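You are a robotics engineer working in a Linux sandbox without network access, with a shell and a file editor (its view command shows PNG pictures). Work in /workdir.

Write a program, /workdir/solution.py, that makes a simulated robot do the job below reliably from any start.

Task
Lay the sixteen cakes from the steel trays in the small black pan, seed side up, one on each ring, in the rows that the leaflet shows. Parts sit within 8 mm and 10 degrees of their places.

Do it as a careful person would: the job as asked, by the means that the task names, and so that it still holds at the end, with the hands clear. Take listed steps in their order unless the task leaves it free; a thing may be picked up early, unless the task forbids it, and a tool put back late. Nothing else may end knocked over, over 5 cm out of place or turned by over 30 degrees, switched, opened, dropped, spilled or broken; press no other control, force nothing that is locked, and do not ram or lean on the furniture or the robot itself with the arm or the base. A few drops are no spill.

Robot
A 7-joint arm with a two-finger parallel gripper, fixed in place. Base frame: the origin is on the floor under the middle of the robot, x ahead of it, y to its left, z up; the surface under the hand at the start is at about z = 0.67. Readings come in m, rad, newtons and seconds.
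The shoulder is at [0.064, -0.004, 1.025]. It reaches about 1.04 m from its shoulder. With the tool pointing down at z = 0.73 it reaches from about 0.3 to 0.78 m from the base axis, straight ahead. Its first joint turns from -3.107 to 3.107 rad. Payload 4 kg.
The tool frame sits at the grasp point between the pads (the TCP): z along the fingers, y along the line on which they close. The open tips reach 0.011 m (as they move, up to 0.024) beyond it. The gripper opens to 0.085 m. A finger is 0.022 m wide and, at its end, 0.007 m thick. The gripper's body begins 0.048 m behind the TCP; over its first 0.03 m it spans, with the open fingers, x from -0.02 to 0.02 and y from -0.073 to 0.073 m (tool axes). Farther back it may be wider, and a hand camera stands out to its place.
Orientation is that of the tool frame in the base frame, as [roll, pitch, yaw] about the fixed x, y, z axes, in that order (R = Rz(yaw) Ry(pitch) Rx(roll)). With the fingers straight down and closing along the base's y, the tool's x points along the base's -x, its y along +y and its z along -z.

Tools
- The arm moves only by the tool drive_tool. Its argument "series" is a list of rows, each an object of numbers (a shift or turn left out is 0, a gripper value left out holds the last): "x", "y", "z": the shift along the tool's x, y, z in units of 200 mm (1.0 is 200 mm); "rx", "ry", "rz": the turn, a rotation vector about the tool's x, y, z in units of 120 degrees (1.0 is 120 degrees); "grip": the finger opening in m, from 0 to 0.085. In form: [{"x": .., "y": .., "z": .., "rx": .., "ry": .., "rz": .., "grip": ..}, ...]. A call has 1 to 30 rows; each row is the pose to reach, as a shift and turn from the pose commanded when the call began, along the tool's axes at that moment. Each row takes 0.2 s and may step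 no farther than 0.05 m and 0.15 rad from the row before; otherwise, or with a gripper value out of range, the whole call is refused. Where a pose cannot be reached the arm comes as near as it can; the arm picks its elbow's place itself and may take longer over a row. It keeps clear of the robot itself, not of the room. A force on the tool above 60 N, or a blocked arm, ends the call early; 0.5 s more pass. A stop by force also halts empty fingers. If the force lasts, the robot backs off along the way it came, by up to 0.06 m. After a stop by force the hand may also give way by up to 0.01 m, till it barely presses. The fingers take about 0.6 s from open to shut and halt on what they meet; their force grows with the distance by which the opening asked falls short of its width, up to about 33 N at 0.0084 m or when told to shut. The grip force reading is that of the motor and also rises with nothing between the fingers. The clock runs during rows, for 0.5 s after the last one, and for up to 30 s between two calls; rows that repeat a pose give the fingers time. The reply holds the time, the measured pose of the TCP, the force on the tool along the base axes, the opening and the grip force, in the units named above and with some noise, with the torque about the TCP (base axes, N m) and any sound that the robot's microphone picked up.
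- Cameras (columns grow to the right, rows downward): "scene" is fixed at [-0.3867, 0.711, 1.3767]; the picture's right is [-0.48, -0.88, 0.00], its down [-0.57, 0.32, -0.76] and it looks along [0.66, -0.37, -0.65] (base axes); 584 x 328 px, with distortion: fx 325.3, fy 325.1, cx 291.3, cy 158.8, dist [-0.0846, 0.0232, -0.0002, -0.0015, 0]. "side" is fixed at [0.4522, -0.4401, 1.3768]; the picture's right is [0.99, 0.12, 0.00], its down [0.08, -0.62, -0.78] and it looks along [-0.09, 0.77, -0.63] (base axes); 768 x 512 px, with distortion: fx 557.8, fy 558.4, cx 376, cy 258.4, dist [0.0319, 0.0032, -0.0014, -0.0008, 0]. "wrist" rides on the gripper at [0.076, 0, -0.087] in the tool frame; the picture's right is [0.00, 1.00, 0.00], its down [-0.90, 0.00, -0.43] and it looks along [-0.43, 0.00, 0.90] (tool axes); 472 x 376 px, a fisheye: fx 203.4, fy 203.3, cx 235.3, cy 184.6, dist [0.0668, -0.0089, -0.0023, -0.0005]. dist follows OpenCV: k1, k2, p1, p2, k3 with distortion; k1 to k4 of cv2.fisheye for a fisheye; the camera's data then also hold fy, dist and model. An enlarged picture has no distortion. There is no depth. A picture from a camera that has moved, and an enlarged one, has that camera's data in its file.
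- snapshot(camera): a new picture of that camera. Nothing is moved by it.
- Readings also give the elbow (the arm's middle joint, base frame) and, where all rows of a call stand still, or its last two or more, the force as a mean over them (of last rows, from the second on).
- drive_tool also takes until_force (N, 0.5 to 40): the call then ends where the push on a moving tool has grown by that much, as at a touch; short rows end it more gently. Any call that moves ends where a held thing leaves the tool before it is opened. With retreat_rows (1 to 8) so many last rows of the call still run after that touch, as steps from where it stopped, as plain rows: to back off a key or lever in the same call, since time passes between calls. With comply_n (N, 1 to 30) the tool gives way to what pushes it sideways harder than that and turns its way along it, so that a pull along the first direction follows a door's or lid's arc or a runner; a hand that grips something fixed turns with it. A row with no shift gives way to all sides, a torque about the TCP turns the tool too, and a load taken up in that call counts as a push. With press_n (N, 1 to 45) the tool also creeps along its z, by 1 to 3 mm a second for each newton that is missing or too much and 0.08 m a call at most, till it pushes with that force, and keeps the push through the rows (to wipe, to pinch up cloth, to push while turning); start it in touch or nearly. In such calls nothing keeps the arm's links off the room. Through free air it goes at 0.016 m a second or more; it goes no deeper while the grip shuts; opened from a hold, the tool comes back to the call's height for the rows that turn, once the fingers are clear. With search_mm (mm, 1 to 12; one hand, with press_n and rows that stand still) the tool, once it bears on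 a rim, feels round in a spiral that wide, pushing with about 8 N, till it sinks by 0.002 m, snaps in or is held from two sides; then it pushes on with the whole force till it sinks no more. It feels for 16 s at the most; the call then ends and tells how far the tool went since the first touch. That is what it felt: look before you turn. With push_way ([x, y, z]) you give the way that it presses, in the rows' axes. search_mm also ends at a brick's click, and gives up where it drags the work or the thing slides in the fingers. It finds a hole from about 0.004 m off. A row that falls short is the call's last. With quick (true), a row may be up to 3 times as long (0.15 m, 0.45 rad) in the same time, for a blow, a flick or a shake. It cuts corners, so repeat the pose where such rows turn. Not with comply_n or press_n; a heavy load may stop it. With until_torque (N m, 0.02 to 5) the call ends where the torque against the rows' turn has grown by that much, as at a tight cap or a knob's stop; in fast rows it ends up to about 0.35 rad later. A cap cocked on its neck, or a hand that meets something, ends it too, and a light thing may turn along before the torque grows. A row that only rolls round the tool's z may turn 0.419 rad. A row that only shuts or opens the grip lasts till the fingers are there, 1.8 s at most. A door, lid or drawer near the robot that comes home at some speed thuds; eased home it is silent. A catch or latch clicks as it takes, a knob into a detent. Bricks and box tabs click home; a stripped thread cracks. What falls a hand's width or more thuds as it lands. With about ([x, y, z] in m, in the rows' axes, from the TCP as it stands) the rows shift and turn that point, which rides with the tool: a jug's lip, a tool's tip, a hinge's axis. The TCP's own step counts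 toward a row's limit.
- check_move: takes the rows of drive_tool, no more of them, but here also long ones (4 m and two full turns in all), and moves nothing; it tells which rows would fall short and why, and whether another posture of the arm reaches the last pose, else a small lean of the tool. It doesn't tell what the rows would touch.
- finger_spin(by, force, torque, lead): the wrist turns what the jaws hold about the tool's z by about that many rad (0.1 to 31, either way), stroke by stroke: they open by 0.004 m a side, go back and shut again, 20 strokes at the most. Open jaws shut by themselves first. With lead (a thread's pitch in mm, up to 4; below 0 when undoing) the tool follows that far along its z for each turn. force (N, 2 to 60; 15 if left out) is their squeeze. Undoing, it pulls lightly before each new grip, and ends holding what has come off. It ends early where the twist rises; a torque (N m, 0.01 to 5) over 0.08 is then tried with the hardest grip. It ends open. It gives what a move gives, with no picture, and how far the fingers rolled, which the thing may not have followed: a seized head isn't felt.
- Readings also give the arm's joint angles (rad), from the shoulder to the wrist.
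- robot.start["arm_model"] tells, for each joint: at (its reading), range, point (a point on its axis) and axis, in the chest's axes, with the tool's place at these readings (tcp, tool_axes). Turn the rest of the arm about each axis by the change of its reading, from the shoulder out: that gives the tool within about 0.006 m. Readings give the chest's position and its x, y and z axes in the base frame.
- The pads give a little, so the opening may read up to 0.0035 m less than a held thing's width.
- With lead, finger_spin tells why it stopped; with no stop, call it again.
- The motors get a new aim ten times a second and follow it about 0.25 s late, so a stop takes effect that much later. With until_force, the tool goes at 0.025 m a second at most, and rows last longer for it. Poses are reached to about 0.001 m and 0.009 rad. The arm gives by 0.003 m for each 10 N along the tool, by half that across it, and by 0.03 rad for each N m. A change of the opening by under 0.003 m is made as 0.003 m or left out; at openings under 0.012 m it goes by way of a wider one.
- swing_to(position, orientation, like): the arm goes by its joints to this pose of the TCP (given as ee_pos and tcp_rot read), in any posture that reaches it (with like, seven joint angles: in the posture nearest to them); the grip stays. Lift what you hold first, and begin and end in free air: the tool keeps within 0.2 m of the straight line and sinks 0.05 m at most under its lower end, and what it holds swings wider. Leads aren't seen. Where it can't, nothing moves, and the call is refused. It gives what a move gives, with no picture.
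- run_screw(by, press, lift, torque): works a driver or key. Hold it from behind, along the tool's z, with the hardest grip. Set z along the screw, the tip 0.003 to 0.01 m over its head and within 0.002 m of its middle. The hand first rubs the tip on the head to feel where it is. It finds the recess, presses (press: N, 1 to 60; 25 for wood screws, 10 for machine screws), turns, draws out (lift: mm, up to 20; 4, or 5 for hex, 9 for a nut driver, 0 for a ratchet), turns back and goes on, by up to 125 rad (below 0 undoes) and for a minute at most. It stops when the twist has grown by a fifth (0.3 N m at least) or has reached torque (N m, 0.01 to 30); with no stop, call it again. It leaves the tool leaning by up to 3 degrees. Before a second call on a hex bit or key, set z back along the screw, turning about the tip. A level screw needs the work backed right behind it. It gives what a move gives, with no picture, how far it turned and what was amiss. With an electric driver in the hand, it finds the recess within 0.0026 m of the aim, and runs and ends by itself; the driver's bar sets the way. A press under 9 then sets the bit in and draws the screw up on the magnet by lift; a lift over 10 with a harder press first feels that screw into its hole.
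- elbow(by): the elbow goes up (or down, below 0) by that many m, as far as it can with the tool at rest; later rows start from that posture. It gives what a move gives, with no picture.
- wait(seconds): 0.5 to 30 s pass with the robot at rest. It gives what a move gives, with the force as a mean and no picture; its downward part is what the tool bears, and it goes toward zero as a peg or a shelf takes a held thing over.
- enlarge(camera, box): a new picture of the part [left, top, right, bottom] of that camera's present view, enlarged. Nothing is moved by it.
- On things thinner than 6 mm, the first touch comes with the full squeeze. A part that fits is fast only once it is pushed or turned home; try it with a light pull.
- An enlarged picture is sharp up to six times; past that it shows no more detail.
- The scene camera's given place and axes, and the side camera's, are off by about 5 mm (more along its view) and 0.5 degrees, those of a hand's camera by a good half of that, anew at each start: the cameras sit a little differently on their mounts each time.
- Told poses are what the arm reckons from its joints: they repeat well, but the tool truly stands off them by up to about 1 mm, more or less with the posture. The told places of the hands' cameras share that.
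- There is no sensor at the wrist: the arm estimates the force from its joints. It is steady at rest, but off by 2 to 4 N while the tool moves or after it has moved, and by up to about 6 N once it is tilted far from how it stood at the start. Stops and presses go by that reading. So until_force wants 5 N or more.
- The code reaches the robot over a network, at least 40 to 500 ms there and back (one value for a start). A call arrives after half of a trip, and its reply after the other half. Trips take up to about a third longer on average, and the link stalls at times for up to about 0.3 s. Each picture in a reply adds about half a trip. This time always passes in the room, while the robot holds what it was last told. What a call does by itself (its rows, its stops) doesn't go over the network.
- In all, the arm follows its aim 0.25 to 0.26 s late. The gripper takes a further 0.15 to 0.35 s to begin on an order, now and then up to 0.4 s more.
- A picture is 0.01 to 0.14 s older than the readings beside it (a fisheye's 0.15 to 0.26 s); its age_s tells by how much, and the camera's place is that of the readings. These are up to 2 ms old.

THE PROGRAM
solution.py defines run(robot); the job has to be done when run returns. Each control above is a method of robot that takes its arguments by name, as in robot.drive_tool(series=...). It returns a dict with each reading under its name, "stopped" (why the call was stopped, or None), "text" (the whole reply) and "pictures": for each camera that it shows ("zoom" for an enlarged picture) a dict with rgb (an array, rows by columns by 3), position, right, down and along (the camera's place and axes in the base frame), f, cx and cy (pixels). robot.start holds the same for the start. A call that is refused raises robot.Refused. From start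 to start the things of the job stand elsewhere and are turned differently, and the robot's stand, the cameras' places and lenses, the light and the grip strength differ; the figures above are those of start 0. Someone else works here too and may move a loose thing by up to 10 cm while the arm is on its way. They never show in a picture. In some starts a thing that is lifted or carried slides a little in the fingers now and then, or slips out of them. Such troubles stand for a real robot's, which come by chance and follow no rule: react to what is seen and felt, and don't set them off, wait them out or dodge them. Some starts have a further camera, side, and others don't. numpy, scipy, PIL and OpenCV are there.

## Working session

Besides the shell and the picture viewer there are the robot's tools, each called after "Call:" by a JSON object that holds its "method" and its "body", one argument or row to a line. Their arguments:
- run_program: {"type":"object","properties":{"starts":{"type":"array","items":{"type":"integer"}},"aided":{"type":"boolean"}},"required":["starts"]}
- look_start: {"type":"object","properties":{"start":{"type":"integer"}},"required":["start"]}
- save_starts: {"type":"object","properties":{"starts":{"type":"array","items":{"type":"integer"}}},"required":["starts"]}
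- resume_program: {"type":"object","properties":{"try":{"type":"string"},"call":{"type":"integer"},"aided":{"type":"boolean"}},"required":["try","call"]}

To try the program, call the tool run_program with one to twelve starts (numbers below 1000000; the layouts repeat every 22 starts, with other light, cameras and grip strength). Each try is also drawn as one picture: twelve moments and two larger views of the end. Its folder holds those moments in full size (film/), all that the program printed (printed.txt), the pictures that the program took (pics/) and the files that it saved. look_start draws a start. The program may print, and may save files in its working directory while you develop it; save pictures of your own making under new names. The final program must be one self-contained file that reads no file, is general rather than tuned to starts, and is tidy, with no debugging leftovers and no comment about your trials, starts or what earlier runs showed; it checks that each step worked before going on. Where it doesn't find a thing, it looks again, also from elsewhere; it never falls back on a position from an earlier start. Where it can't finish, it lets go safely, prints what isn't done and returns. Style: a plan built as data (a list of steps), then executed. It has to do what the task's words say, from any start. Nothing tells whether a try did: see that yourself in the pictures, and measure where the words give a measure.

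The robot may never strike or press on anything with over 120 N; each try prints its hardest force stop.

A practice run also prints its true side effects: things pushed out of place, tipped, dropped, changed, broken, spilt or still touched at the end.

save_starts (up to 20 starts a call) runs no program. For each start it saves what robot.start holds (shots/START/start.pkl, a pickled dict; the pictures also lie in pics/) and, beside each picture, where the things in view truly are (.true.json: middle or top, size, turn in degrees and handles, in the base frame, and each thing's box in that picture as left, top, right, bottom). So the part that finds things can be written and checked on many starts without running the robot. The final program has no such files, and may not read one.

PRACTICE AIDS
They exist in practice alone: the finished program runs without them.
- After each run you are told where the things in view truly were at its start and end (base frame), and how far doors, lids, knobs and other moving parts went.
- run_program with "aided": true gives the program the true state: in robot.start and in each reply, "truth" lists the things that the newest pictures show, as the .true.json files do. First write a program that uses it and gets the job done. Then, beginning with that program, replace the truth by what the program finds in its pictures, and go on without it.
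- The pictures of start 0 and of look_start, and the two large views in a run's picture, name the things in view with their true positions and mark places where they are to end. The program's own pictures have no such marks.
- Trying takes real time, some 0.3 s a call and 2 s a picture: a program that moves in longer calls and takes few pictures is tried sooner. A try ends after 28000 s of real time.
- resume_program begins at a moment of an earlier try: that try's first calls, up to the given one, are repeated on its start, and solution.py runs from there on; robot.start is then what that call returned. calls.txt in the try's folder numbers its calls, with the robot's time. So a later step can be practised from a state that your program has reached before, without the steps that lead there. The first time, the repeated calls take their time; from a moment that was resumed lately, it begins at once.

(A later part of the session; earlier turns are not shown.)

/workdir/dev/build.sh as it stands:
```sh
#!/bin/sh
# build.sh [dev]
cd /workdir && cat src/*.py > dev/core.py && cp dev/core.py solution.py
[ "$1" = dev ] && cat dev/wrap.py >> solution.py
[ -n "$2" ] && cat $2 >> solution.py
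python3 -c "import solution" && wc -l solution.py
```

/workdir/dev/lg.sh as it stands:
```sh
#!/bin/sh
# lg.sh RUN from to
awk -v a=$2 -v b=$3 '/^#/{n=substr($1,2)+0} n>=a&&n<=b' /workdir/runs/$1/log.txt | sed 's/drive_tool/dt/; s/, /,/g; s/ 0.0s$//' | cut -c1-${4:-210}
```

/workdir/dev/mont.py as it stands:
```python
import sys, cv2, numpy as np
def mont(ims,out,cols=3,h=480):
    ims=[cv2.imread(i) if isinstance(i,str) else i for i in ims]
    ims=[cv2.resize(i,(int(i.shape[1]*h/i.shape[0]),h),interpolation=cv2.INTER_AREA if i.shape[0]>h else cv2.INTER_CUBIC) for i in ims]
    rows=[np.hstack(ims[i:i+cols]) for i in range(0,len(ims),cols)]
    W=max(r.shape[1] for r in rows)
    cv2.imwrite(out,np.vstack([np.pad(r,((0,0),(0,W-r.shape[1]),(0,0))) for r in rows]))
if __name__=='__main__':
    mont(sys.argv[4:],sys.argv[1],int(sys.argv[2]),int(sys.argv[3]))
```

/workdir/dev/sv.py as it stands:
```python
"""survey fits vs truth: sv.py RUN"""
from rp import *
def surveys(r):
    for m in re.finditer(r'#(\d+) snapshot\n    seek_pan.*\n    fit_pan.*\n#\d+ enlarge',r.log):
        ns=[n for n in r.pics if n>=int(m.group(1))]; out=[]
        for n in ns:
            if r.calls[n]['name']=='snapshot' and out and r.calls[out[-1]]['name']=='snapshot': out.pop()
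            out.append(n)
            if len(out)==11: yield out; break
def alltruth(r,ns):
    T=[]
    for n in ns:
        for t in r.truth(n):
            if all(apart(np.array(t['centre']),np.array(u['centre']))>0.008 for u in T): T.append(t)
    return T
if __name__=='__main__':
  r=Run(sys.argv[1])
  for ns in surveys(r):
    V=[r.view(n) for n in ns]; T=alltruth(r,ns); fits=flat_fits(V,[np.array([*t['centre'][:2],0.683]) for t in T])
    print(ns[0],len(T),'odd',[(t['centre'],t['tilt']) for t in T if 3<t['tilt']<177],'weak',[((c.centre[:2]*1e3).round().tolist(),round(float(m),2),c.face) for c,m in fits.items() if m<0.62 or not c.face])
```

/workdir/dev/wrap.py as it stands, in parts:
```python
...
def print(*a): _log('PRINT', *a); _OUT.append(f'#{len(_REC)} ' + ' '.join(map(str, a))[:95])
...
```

Call:
{"method": "run_program", "body": {
  "starts": [30,7,41],
  "aided": true
}}

```text
start 30: the program ran to its end; ended at 1181 s after 579 calls; force stops 0; side effects: none; picture: runs/019_start30/film.png
truly, at the start (base frame, m): red stamped cake middle [0.235, 0.486, 0.683], turned 0.0 degrees; red stamped cake middle [0.661, 0.022, 0.683], turned -152.0 degrees; red stamped cake middle [0.807, 0.076, 0.683], turned -73.0 degrees; red stamped cake middle [0.281, 0.638, 0.683], turned -12.0 degrees; black sesame cake middle [0.707, 0.072, 0.683], turned 163.0 degrees; black sesame cake middle [0.188, 0.44, 0.683], turned -37.0 degrees; black sesame cake middle [0.852, 0.126, 0.683], turned -130.0 degrees; black sesame cake middle [0.231, 0.59, 0.683], turned 155.0 degrees; golden sesame cake middle [0.133, 0.496, 0.683], turned -137.0 degrees; golden sesame cake middle [0.765, 0.025, 0.683], turned -140.0 degrees; golden sesame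 cake middle [0.333, 0.582, 0.683], turned 11.0 degrees; golden sesame cake middle [0.794, 0.177, 0.683], turned 18.0 degrees; golden sesame cake middle [0.72, -0.03, 0.683], turned -44.0 degrees; golden sesame cake middle [0.182, 0.545, 0.683], turned 96.0 degrees; golden sesame cake middle [0.75, 0.125, 0.683], turned -140.0 degrees; golden sesame cake middle [0.285, 0.536, 0.683], turned 43.0 degrees
truly, at the end (base frame, m): red stamped cake middle [0.524, 0.415, 0.683], turned -1.0 degrees; red stamped cake middle [0.584, 0.355, 0.683], turned -82.0 degrees; red stamped cake middle [0.644, 0.295, 0.683], turned -54.0 degrees; red stamped cake middle [0.466, 0.474, 0.683], turned -22.0 degrees; black sesame cake middle [0.538, 0.308, 0.683], turned -168.0 degrees; black sesame cake middle [0.478, 0.367, 0.683], turned 89.0 degrees; black sesame cake middle [0.596, 0.249, 0.683], turned -85.0 degrees; black sesame cake middle [0.419, 0.428, 0.683], turned 177.0 degrees; golden sesame cake middle [0.326, 0.334, 0.683], turned -167.0 degrees; golden sesame cake middle [0.504, 0.156, 0.683], turned -177.0 degrees; golden sesame cake middle [0.385, 0.275, 0.683], turned -120.0 degrees; golden sesame cake middle [0.443, 0.213, 0.683], turned 14.0 degrees; golden sesame cake middle [0.551, 0.202, 0.683], turned -26.0 degrees; golden sesame cake middle [0.372, 0.381, 0.683], turned 76.0 degrees; golden sesame cake middle [0.491, 0.261, 0.683], turned -119.0 degrees; golden sesame cake middle [0.432, 0.321, 0.683], turned 12.0 degrees
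#134 lay_on_ring failed: a cake isn't seen where it should be
#156 mess a cake isn't seen where it should be
#178 mess made
#579 Done: all sixteen cakes lie on their rings, seed side up. | calls 579 cpu 94

start 7: the program ran to its end; ended at 1374 s after 556 calls; force stops 0; side effects: none; picture: runs/019_start7/film.png
truly, at the start (base frame, m): red stamped cake middle [0.09, 0.613, 0.683], turned 4.0 degrees; red stamped cake middle [0.498, 0.158, 0.683], turned -153.0 degrees; red stamped cake middle [0.645, 0.21, 0.683], turned -74.0 degrees; red stamped cake middle [0.125, 0.768, 0.683], turned -8.0 degrees; black sesame cake middle [0.545, 0.208, 0.683], turned 161.0 degrees; black sesame cake middle [0.045, 0.564, 0.683], turned -33.0 degrees; black sesame cake middle [0.691, 0.259, 0.683], turned -131.0 degrees; black sesame cake middle [0.079, 0.717, 0.683], turned 159.0 degrees; golden sesame cake middle [-0.013, 0.616, 0.683], turned -133.0 degrees; golden sesame cake middle [0.603, 0.16, 0.683], turned -141.0 degrees; golden sesame cake middle [0.181, 0.716, 0.683], turned 15.0 degrees; golden sesame cake middle [0.634, 0.311, 0.683], turned 17.0 degrees; golden sesame cake middle [0.556, 0.106, 0.683], turned -46.0 degrees; golden sesame cake middle [0.033, 0.668, 0.683], turned 100.0 degrees; golden sesame cake middle [0.589, 0.26, 0.683], turned -141.0 degrees; golden sesame cake middle [0.136, 0.666, 0.683], turned 47.0 degrees
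truly, at the end (base frame, m): red stamped cake middle [0.348, 0.52, 0.683], turned -5.0 degrees; red stamped cake middle [0.408, 0.462, 0.683], turned -71.0 degrees; red stamped cake middle [0.467, 0.401, 0.683], turned -10.0 degrees; red stamped cake middle [0.288, 0.58, 0.683], turned -41.0 degrees; black sesame cake middle [0.361, 0.414, 0.683], turned -158.0 degrees; black sesame cake middle [0.3, 0.472, 0.683], turned -117.0 degrees; black sesame cake middle [0.42, 0.354, 0.683], turned -91.0 degrees; black sesame cake middle [0.241, 0.533, 0.683], turned -173.0 degrees; golden sesame cake middle [0.148, 0.438, 0.683], turned -138.0 degrees; golden sesame cake middle [0.326, 0.263, 0.683], turned -44.0 degrees; golden sesame cake middle [0.21, 0.381, 0.683], turned -115.0 degrees; golden sesame cake middle [0.373, 0.309, 0.683], turned 44.0 degrees; golden sesame cake middle [0.267, 0.321, 0.683], turned -4.0 degrees; golden sesame cake middle [0.195, 0.488, 0.683], turned -155.0 degrees; golden sesame cake middle [0.314, 0.367, 0.683], turned -91.0 degrees; golden sesame cake middle [0.255, 0.426, 0.683], turned 28.0 degrees
#102 lay_on_ring failed: a cake isn't seen where it should be
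#131 mess a cake isn't seen where it should be
#134 mess a cake isn't seen where it should be
#135 mess made
#556 Done: all sixteen cakes lie on their rings, seed side up. | calls 556 cpu 151

start 41: the program ran to its end; ended at 1193 s after 523 calls; force stops 0; side effects: none; picture: runs/019_start41/film.png
truly, at the start (base frame, m): red stamped cake middle [0.64, -0.038, 0.683], turned -89.0 degrees; red stamped cake middle [0.263, -0.506, 0.683], turned 109.0 degrees; red stamped cake middle [0.294, -0.659, 0.683], turned -172.0 degrees; red stamped cake middle [0.793, -0.079, 0.683], turned -100.0 degrees; black sesame cake middle [0.306, -0.56, 0.683], turned 64.0 degrees; black sesame cake middle [0.593, 0.008, 0.683], turned -125.0 degrees; black sesame cake middle [0.337, -0.711, 0.683], turned 131.0 degrees; black sesame cake middle [0.745, -0.031, 0.683], turned 66.0 degrees; golden sesame cake middle [0.648, 0.064, 0.683], turned 135.0 degrees; golden sesame cake middle [0.25, -0.61, 0.683], turned 121.0 degrees; golden sesame cake middle [0.739, -0.133, 0.683], turned -77.0 degrees; golden sesame cake middle [0.396, -0.661, 0.683], turned -81.0 degrees; golden sesame cake middle [0.203, -0.556, 0.683], turned -143.0 degrees; golden sesame cake middle [0.698, 0.017, 0.683], turned 8.0 degrees; golden sesame cake middle [0.352, -0.61, 0.683], turned 122.0 degrees; golden sesame cake middle [0.691, -0.087, 0.683], turned -45.0 degrees
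truly, at the end (base frame, m): red stamped cake middle [0.556, -0.313, 0.683], turned -98.0 degrees; red stamped cake middle [0.496, -0.373, 0.683], turned 169.0 degrees; red stamped cake middle [0.616, -0.253, 0.683], turned 148.0 degrees; red stamped cake middle [0.437, -0.432, 0.683], turned -110.0 degrees; black sesame cake middle [0.449, -0.325, 0.683], turned 104.0 degrees; black sesame cake middle [0.509, -0.266, 0.683], turned 31.0 degrees; black sesame cake middle [0.39, -0.385, 0.683], turned -69.0 degrees; black sesame cake middle [0.568, -0.207, 0.683], turned 53.0 degrees; golden sesame cake middle [0.475, -0.113, 0.683], turned 133.0 degrees; golden sesame cake middle [0.296, -0.291, 0.683], turned -67.0 degrees; golden sesame cake middle [0.416, -0.173, 0.683], turned 173.0 degrees; golden sesame cake middle [0.343, -0.339, 0.683], turned 118.0 degrees; golden sesame cake middle [0.355, -0.232, 0.683], turned -103.0 degrees; golden sesame cake middle [0.522, -0.16, 0.683], turned -3.0 degrees; golden sesame cake middle [0.403, -0.28, 0.683], turned 172.0 degrees; golden sesame cake middle [0.462, -0.22, 0.683], turned -65.0 degrees
#185 mess made
#523 Done: all sixteen cakes lie on their rings, seed side up. | calls 523 cpu 108
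```

```bash
cd /workdir/dev; python3 ck.py '019*'; for s in 30 7 41; do echo == $s; grep -n -E "plan_slide|PRINT|make_plan" ../runs/019_start$s/log.txt | cut -c1-260; done
```

```text
019_start30 16 16 max 3.3 bad [] pan moved 0.8 F 4 grips 53 surveys 5 exams 2 []
019_start41 16 16 max 2.3 bad [] pan moved 0.5 F 5 grips 40 surveys 4 exams 2 []
019_start7 16 16 max 2.3 bad [] pan moved 0.7 F 7 grips 46 surveys 4 exams 4 []
== 30
66:    make_plan (16, [('lay_on_ring', 'golden', 9), ('lay_on_ring', 'red', 1), ('lay_on_ring', 'golden', 13), ('lay_on_ring', 'golden', 10), ('lay_on_ring', 'black', 6), ('lay_on_ring', 'red', 2), ('lay_on_ring', 'golden', 8), ('lay_on_ring', 'red', 0), ('lay
212:PRINT lay_on_ring failed: a cake isn't seen where it should be
237:PRINT mess a cake isn't seen where it should be
262:PRINT mess made
362:    make_plan (16, [('set_down_flat', 'plain', None), ('lay_on_ring', 'golden', 11), ('lay_on_ring', 'red', 0), ('lay_on_ring', 'golden', 12), ('lay_on_ring', 'red', 3), ('lay_on_ring', 'black', 7), ('stand_on_edge', 'plain', None), ('set_down_flat', 'plai
383:    plan_slide ([509.3, 126.5, 683.0], ('2.5', [-19.0, 0.0, 13.9], 'tilt 0', [0.0, 25.0, 0.0])) 1.0s
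507:    plan_slide ([883.3, 123.6, 683.0], ('4.7', [-24.7, 0.0, 16.1], 'tilt 48', [-25.0, 0.0, 0.0])) 0.2s
712:    make_plan (16, [('lay_on_ring', 'black', 5), ('lay_on_ring', 'golden', 14), ('lay_on_ring', 'black', 4), ('stand_on_edge', 'plain', None), ('set_down_flat', 'plain', None)]) 0.1s
873:    make_plan (16, [('lay_on_ring', 'golden', 15)]) 0.0s
959:    make_plan (16, []) 0.0s
960:PRINT Done: all sixteen cakes lie on their rings, seed side up.
== 7
67:    make_plan (16, [('lay_on_ring', 'red', 1), ('lay_on_ring', 'golden', 9), ('lay_on_ring', 'black', 6), ('lay_on_ring', 'golden', 13), ('lay_on_ring', 'golden', 10), ('lay_on_ring', 'red', 2), ('lay_on_ring', 'golden', 8), ('lay_on_ring', 'golden', 12), (
171:PRINT lay_on_ring failed: a cake isn't seen where it should be
204:PRINT mess a cake isn't seen where it should be
209:PRINT mess a cake isn't seen where it should be
211:PRINT mess made
282:    make_plan (16, [('lay_on_ring', 'golden', 8), ('lay_on_ring', 'red', 2), ('lay_on_ring', 'golden', 12), ('lay_on_ring', 'red', 3), ('lay_on_ring', 'golden', 14), ('lay_on_ring', 'black', 7), ('lay_on_ring', 'red', 0), ('stand_on_edge', 'plain', None), 
284:    plan_slide ([216.3, 711.3, 683.0], ('4.6', [-19.0, 0.0, 13.9], 'tilt 0', [-25.0, 0.0, 0.0])) 0.6s
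427:    plan_slide ([119.6, 797.6, 683.0], ('4.7', [-24.7, 0.0, 16.1], 'tilt 48', [6.5, -24.1, 0.0])) 0.3s
728:    make_plan (16, [('lay_on_ring', 'black', 5), ('lay_on_ring', 'black', 4), ('lay_on_ring', 'golden', 11), ('lay_on_ring', 'golden', 15)]) 0.1s
901:    make_plan (16, []) 0.0s
902:PRINT Done: all sixteen cakes lie on their rings, seed side up.
== 41
63:    make_plan (16, [('lay_on_ring', 'red', 1), ('lay_on_ring', 'golden', 9), ('lay_on_ring', 'red', 2), ('lay_on_ring', 'golden', 13), ('lay_on_ring', 'black', 6), ('lay_on_ring', 'golden', 10), ('lay_on_ring', 'golden', 8), ('lay_on_ring', 'golden', 14), (
279:PRINT mess made
369:    make_plan (16, [('lay_on_ring', 'red', 0), ('lay_on_ring', 'red', 3), ('lay_on_ring', 'black', 7), ('stand_on_edge', 'plain', None), ('set_down_flat', 'plain', None), ('stand_on_edge', 'plain', None), ('set_down_flat', 'plain', None), ('stand_on_edge',
371:    plan_slide ([641.2, -244.1, 683.0], ('2.1', [19.0, 0.0, 13.9], 'tilt 0', [-25.0, 0.0, 0.0])) 1.0s
452:    plan_slide ([733.3, -169.6, 683.0], ('4.3', [-19.0, 0.0, 13.9], 'tilt 0', [0.0, 25.0, 0.0])) 0.9s
505:    plan_slide ([428.6, -655.9, 683.0], ('4.6', [-24.7, 0.0, 16.1], 'tilt 48', [-25.0, 0.0, 0.0])) 0.4s
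590:    plan_slide ([653.7, 93.6, 683.0], ('2.7', [-19.0, 0.0, 13.9], 'tilt 0', [-0.0, -25.0, 0.0])) 1.1s
709:    make_plan (16, [('lay_on_ring', 'black', 5), ('lay_on_ring', 'golden', 11), ('lay_on_ring', 'black', 4), ('lay_on_ring', 'golden', 15)]) 0.1s
855:    make_plan (16, []) 0.0s
856:PRINT Done: all sixteen cakes lie on their rings, seed side up.
```

```bash
cd /workdir/dev && ./lg.sh 019_start30 131 135 200; ./lg.sh 019_start30 154 157 200; echo; ./lg.sh 019_start7 99 103 200; ./lg.sh 019_start7 129 134 200; python3 rp.py 019_start7 102 131 134
```

```text
#131 dt 6 t 245.2 [0.3709,0.3798,0.7419] F [1.1,-0.7,-0.9] o 0.0663 gf 0.1 q [0.8,0.84,-0.12,1.7,0.14,0.62,-0.04]  
#132 snapshot
    fit_resting ([371.1,379.8,683.0],'moved',[0.1,0.4,0.0],[0.0,0.0,1.0],'match 0.57')
    plan_move [('0.0',[280.1,636.5,683.0],'tilt 0','rel 14',0.066),('0.2',[464.6,472.5,683.0],'tilt 0','rel 25',0.066)] 0.2s
#133 dt 10 t 248.6 [0.2797,0.6366,0.7408] F [0.9,0.3,-1.1] o 0.0663 gf 0.0 q [1.16,1.2,-0.22,0.82,0.23,1.15,0.14]  
#134 snapshot
    fit_resting ([292.9,636.0,683.0],'moved',[12.8,-0.5,0.0],[0.0,0.0,1.0],'match 0.05')
PRINT lay_on_ring failed: a cake isn't seen where it should be
#135 dt 4 t 250.5 [0.2802,0.6366,0.7422] F [1.2,0.1,-1.1] o 0.0663 gf 0.1 q [1.16,1.2,-0.22,0.82,0.23,1.15,0.14]  
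#154 dt 5 t 290.5 [0.3649,0.5714,0.7421] F [0.9,0.7,-2.3] o 0.0667 gf 0.1 q [1.02,1.12,-0.14,0.99,0.15,1.04,-0.08]  
#155 dt 9 t 293.0 [0.2775,0.6354,0.7442] F [1.4,0.3,-1.5] o 0.0667 gf 0.0 q [1.49,1.04,0.26,1.25,0.09,0.66,-1.02]  
#156 snapshot
    fit_resting ([286.0,645.2,683.0],'moved',[6.0,8.7,0.0],[0.0,0.0,1.0],'match 0.06')
PRINT mess a cake isn't seen where it should be
#157 dt 4 t 294.9 [0.2777,0.6353,0.7442] F [1.4,0.3,-1.5] o 0.0667 gf 0.0 q [1.49,1.04,0.26,1.25,0.1,0.66,-1.02]  

#99 dt 6 t 224.3 [0.3158,0.3692,0.7434] F [-0.7,-0.2,1.1] o 0.0663 gf 0.0 q [0.84,0.87,-0.2,1.64,0.2,0.83,-0.16]  
#100 snapshot
    fit_resting ([315.4,366.5,683.0],'moved',[0.9,-1.4,0.0],[0.0,0.0,1.0],'match 0.63')
    plan_move [('0.3',[498.9,158.6,683.0],'tilt 0','rel -5',0.066),('0.1',[406.9,462.0,683.0],'tilt 0','rel 22',0.066)] 0.3s
#101 dt 10 t 228.4 [0.4987,0.1584,0.7421] F [-0.6,1.5,1.8] o 0.0663 gf 0.1 q [0.3,0.8,-0.06,1.79,0.07,0.55,-0.14]  
#102 snapshot
    fit_resting ([510.7,158.0,683.0],'moved',[11.7,-0.6,0.0],[0.0,0.0,1.0],'match 0.04')
PRINT lay_on_ring failed: a cake isn't seen where it should be
#103 dt 4 t 231.0 [0.4985,0.1586,0.7422] F [-0.6,1.3,1.8] o 0.0663 gf 0.0 q [0.31,0.8,-0.06,1.79,0.07,0.55,-0.14]  
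#129 dt 5 t 292.2 [0.1192,0.7922,0.7446] F [-0.1,2.4,0.1] o 0.066 gf 0.0 q [1.45,1.12,-0.09,1.26,0.73,0.08,-0.67]  
#130 dt 20 t 297.2 [0.4984,0.1582,0.7394] F [-0.6,1.0,1.8] o 0.066 gf 0.0 q [0.16,0.83,-0.28,1.78,0.37,0.59,-0.4]  
#131 snapshot
    fit_resting ([496.6,172.0,683.0],'moved',[-2.4,13.3,0.0],[0.0,0.0,1.0],'match 0.03')
PRINT mess a cake isn't seen where it should be
#132 dt 4 t 299.7 [0.4984,0.1582,0.7406] F [-2.3,-0.4,-0.3] o 0.066 gf 0.0 q [0.16,0.83,-0.28,1.78,0.37,0.59,-0.39]  
#133 dt 4 t 301.5 [0.4989,0.1586,0.7416] F [0.4,1.1,3.2] o 0.066 gf 0.1 q [0.17,0.82,-0.28,1.78,0.37,0.58,-0.4]  
#134 snapshot
    fit_resting ([492.7,168.6,683.0],'moved',[-6.2,10.0,0.0],[0.0,0.0,1.0],'match 0.03')
PRINT mess a cake isn't seen where it should be
```

View /workdir/v/a.png

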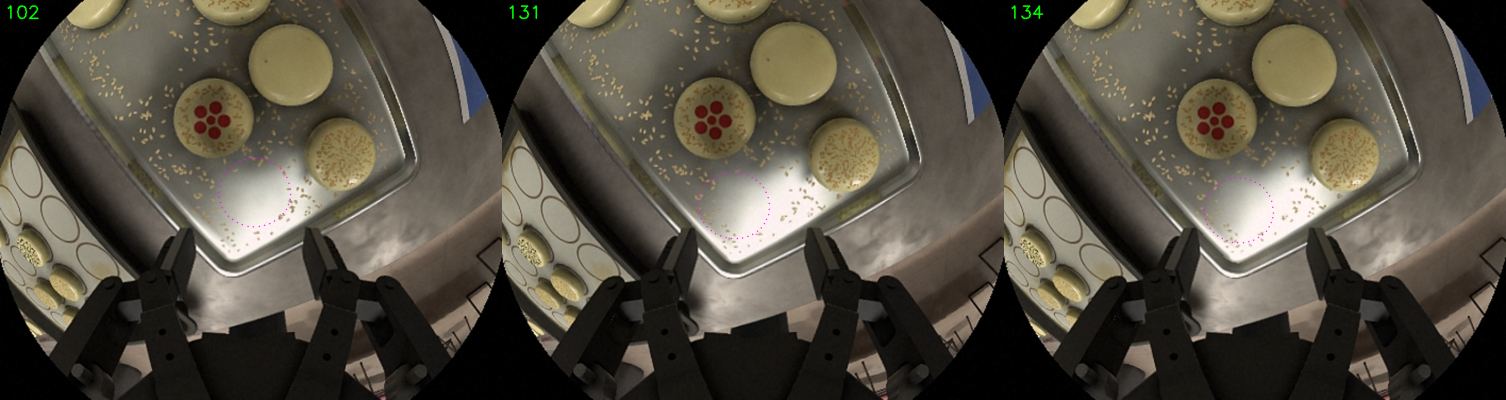

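```bash
cd /workdir/runs/019_start7 && ls | head -20; ls film | head -30; cat printed.txt | head; head -5 calls.txt; du -sh /workdir/runs; df -h /workdir | tail -1; nproc; ls /workdir/shots/0 /workdir/shots/0/pics; python3 -c "
import json;d=json.load(open('/workdir/shots/0/pics/000_scene.true.json'));print(type(d), str(d)[:600])"
```

```text
calls.txt
film
film.png
log.txt
pics
printed.txt
rec.pkl
solution.py
00_0s.png
01_44s.png
02_99s.png
03_147s.png
04_206s.png
05_323s.png
06_459s.png
07_699s.png
08_821s.png
09_965s.png
10_1199s.png
11_1374s.png
#102 lay_on_ring failed: a cake isn't seen where it should be
#131 mess a cake isn't seen where it should be
#134 mess a cake isn't seen where it should be
#135 mess made
#556 Done: all sixteen cakes lie on their rings, seed side up. | calls 556 cpu 151
1 2.0 s drive_tool
2 10.6 s swing_to
3 11.1 s snapshot
4 15.9 s drive_tool
5 16.4 s snapshot
4.9G	/workdir/runs
/dev/vda        252G  6.6G   75G   9% /
2
/workdir/shots/0:
pics
start.pkl

/workdir/shots/0/pics:
000_scene.json
000_scene.png
000_scene.true.json
000_side.json
000_side.png
000_side.true.json
000_wrist.json
000_wrist.png
000_wrist.true.json
<class 'dict'> {'time_s': 0.0, 'things': [{'name': 'red stamped cake', 'centre': [0.083, 0.544, 0.683], 'size': [0.053, 0.053, 0.019], 'yaw': 2.0, 'tilt': 0, 'foot_top_z': [0.673, 0.692], 'box': [249, 229, 271, 249]}, {'name': 'red stamped cake', 'centre': [0.451, 0.074, 0.683], 'size': [0.053, 0.053, 0.019], 'yaw': -162.0, 'tilt': 0, 'foot_top_z': [0.673, 0.692], 'box': [324, 114, 337, 125]}, {'name': 'red stamped cake', 'centre': [0.604, 0.104, 0.683], 'size': [0.053, 0.053, 0.019], 'yaw': -82.0, 'tilt': 0, 'foot_top_z': [0.673, 0.692], 'box': [298, 97, 310, 107]}, {'name': 'red stamped cake', 'centre': [0
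```

```bash
cd /workdir/dev && mkdir -p src_019 && cp ../src/*.py src_019/ && ./build.sh dev
```

```text
1595 solution.py
```

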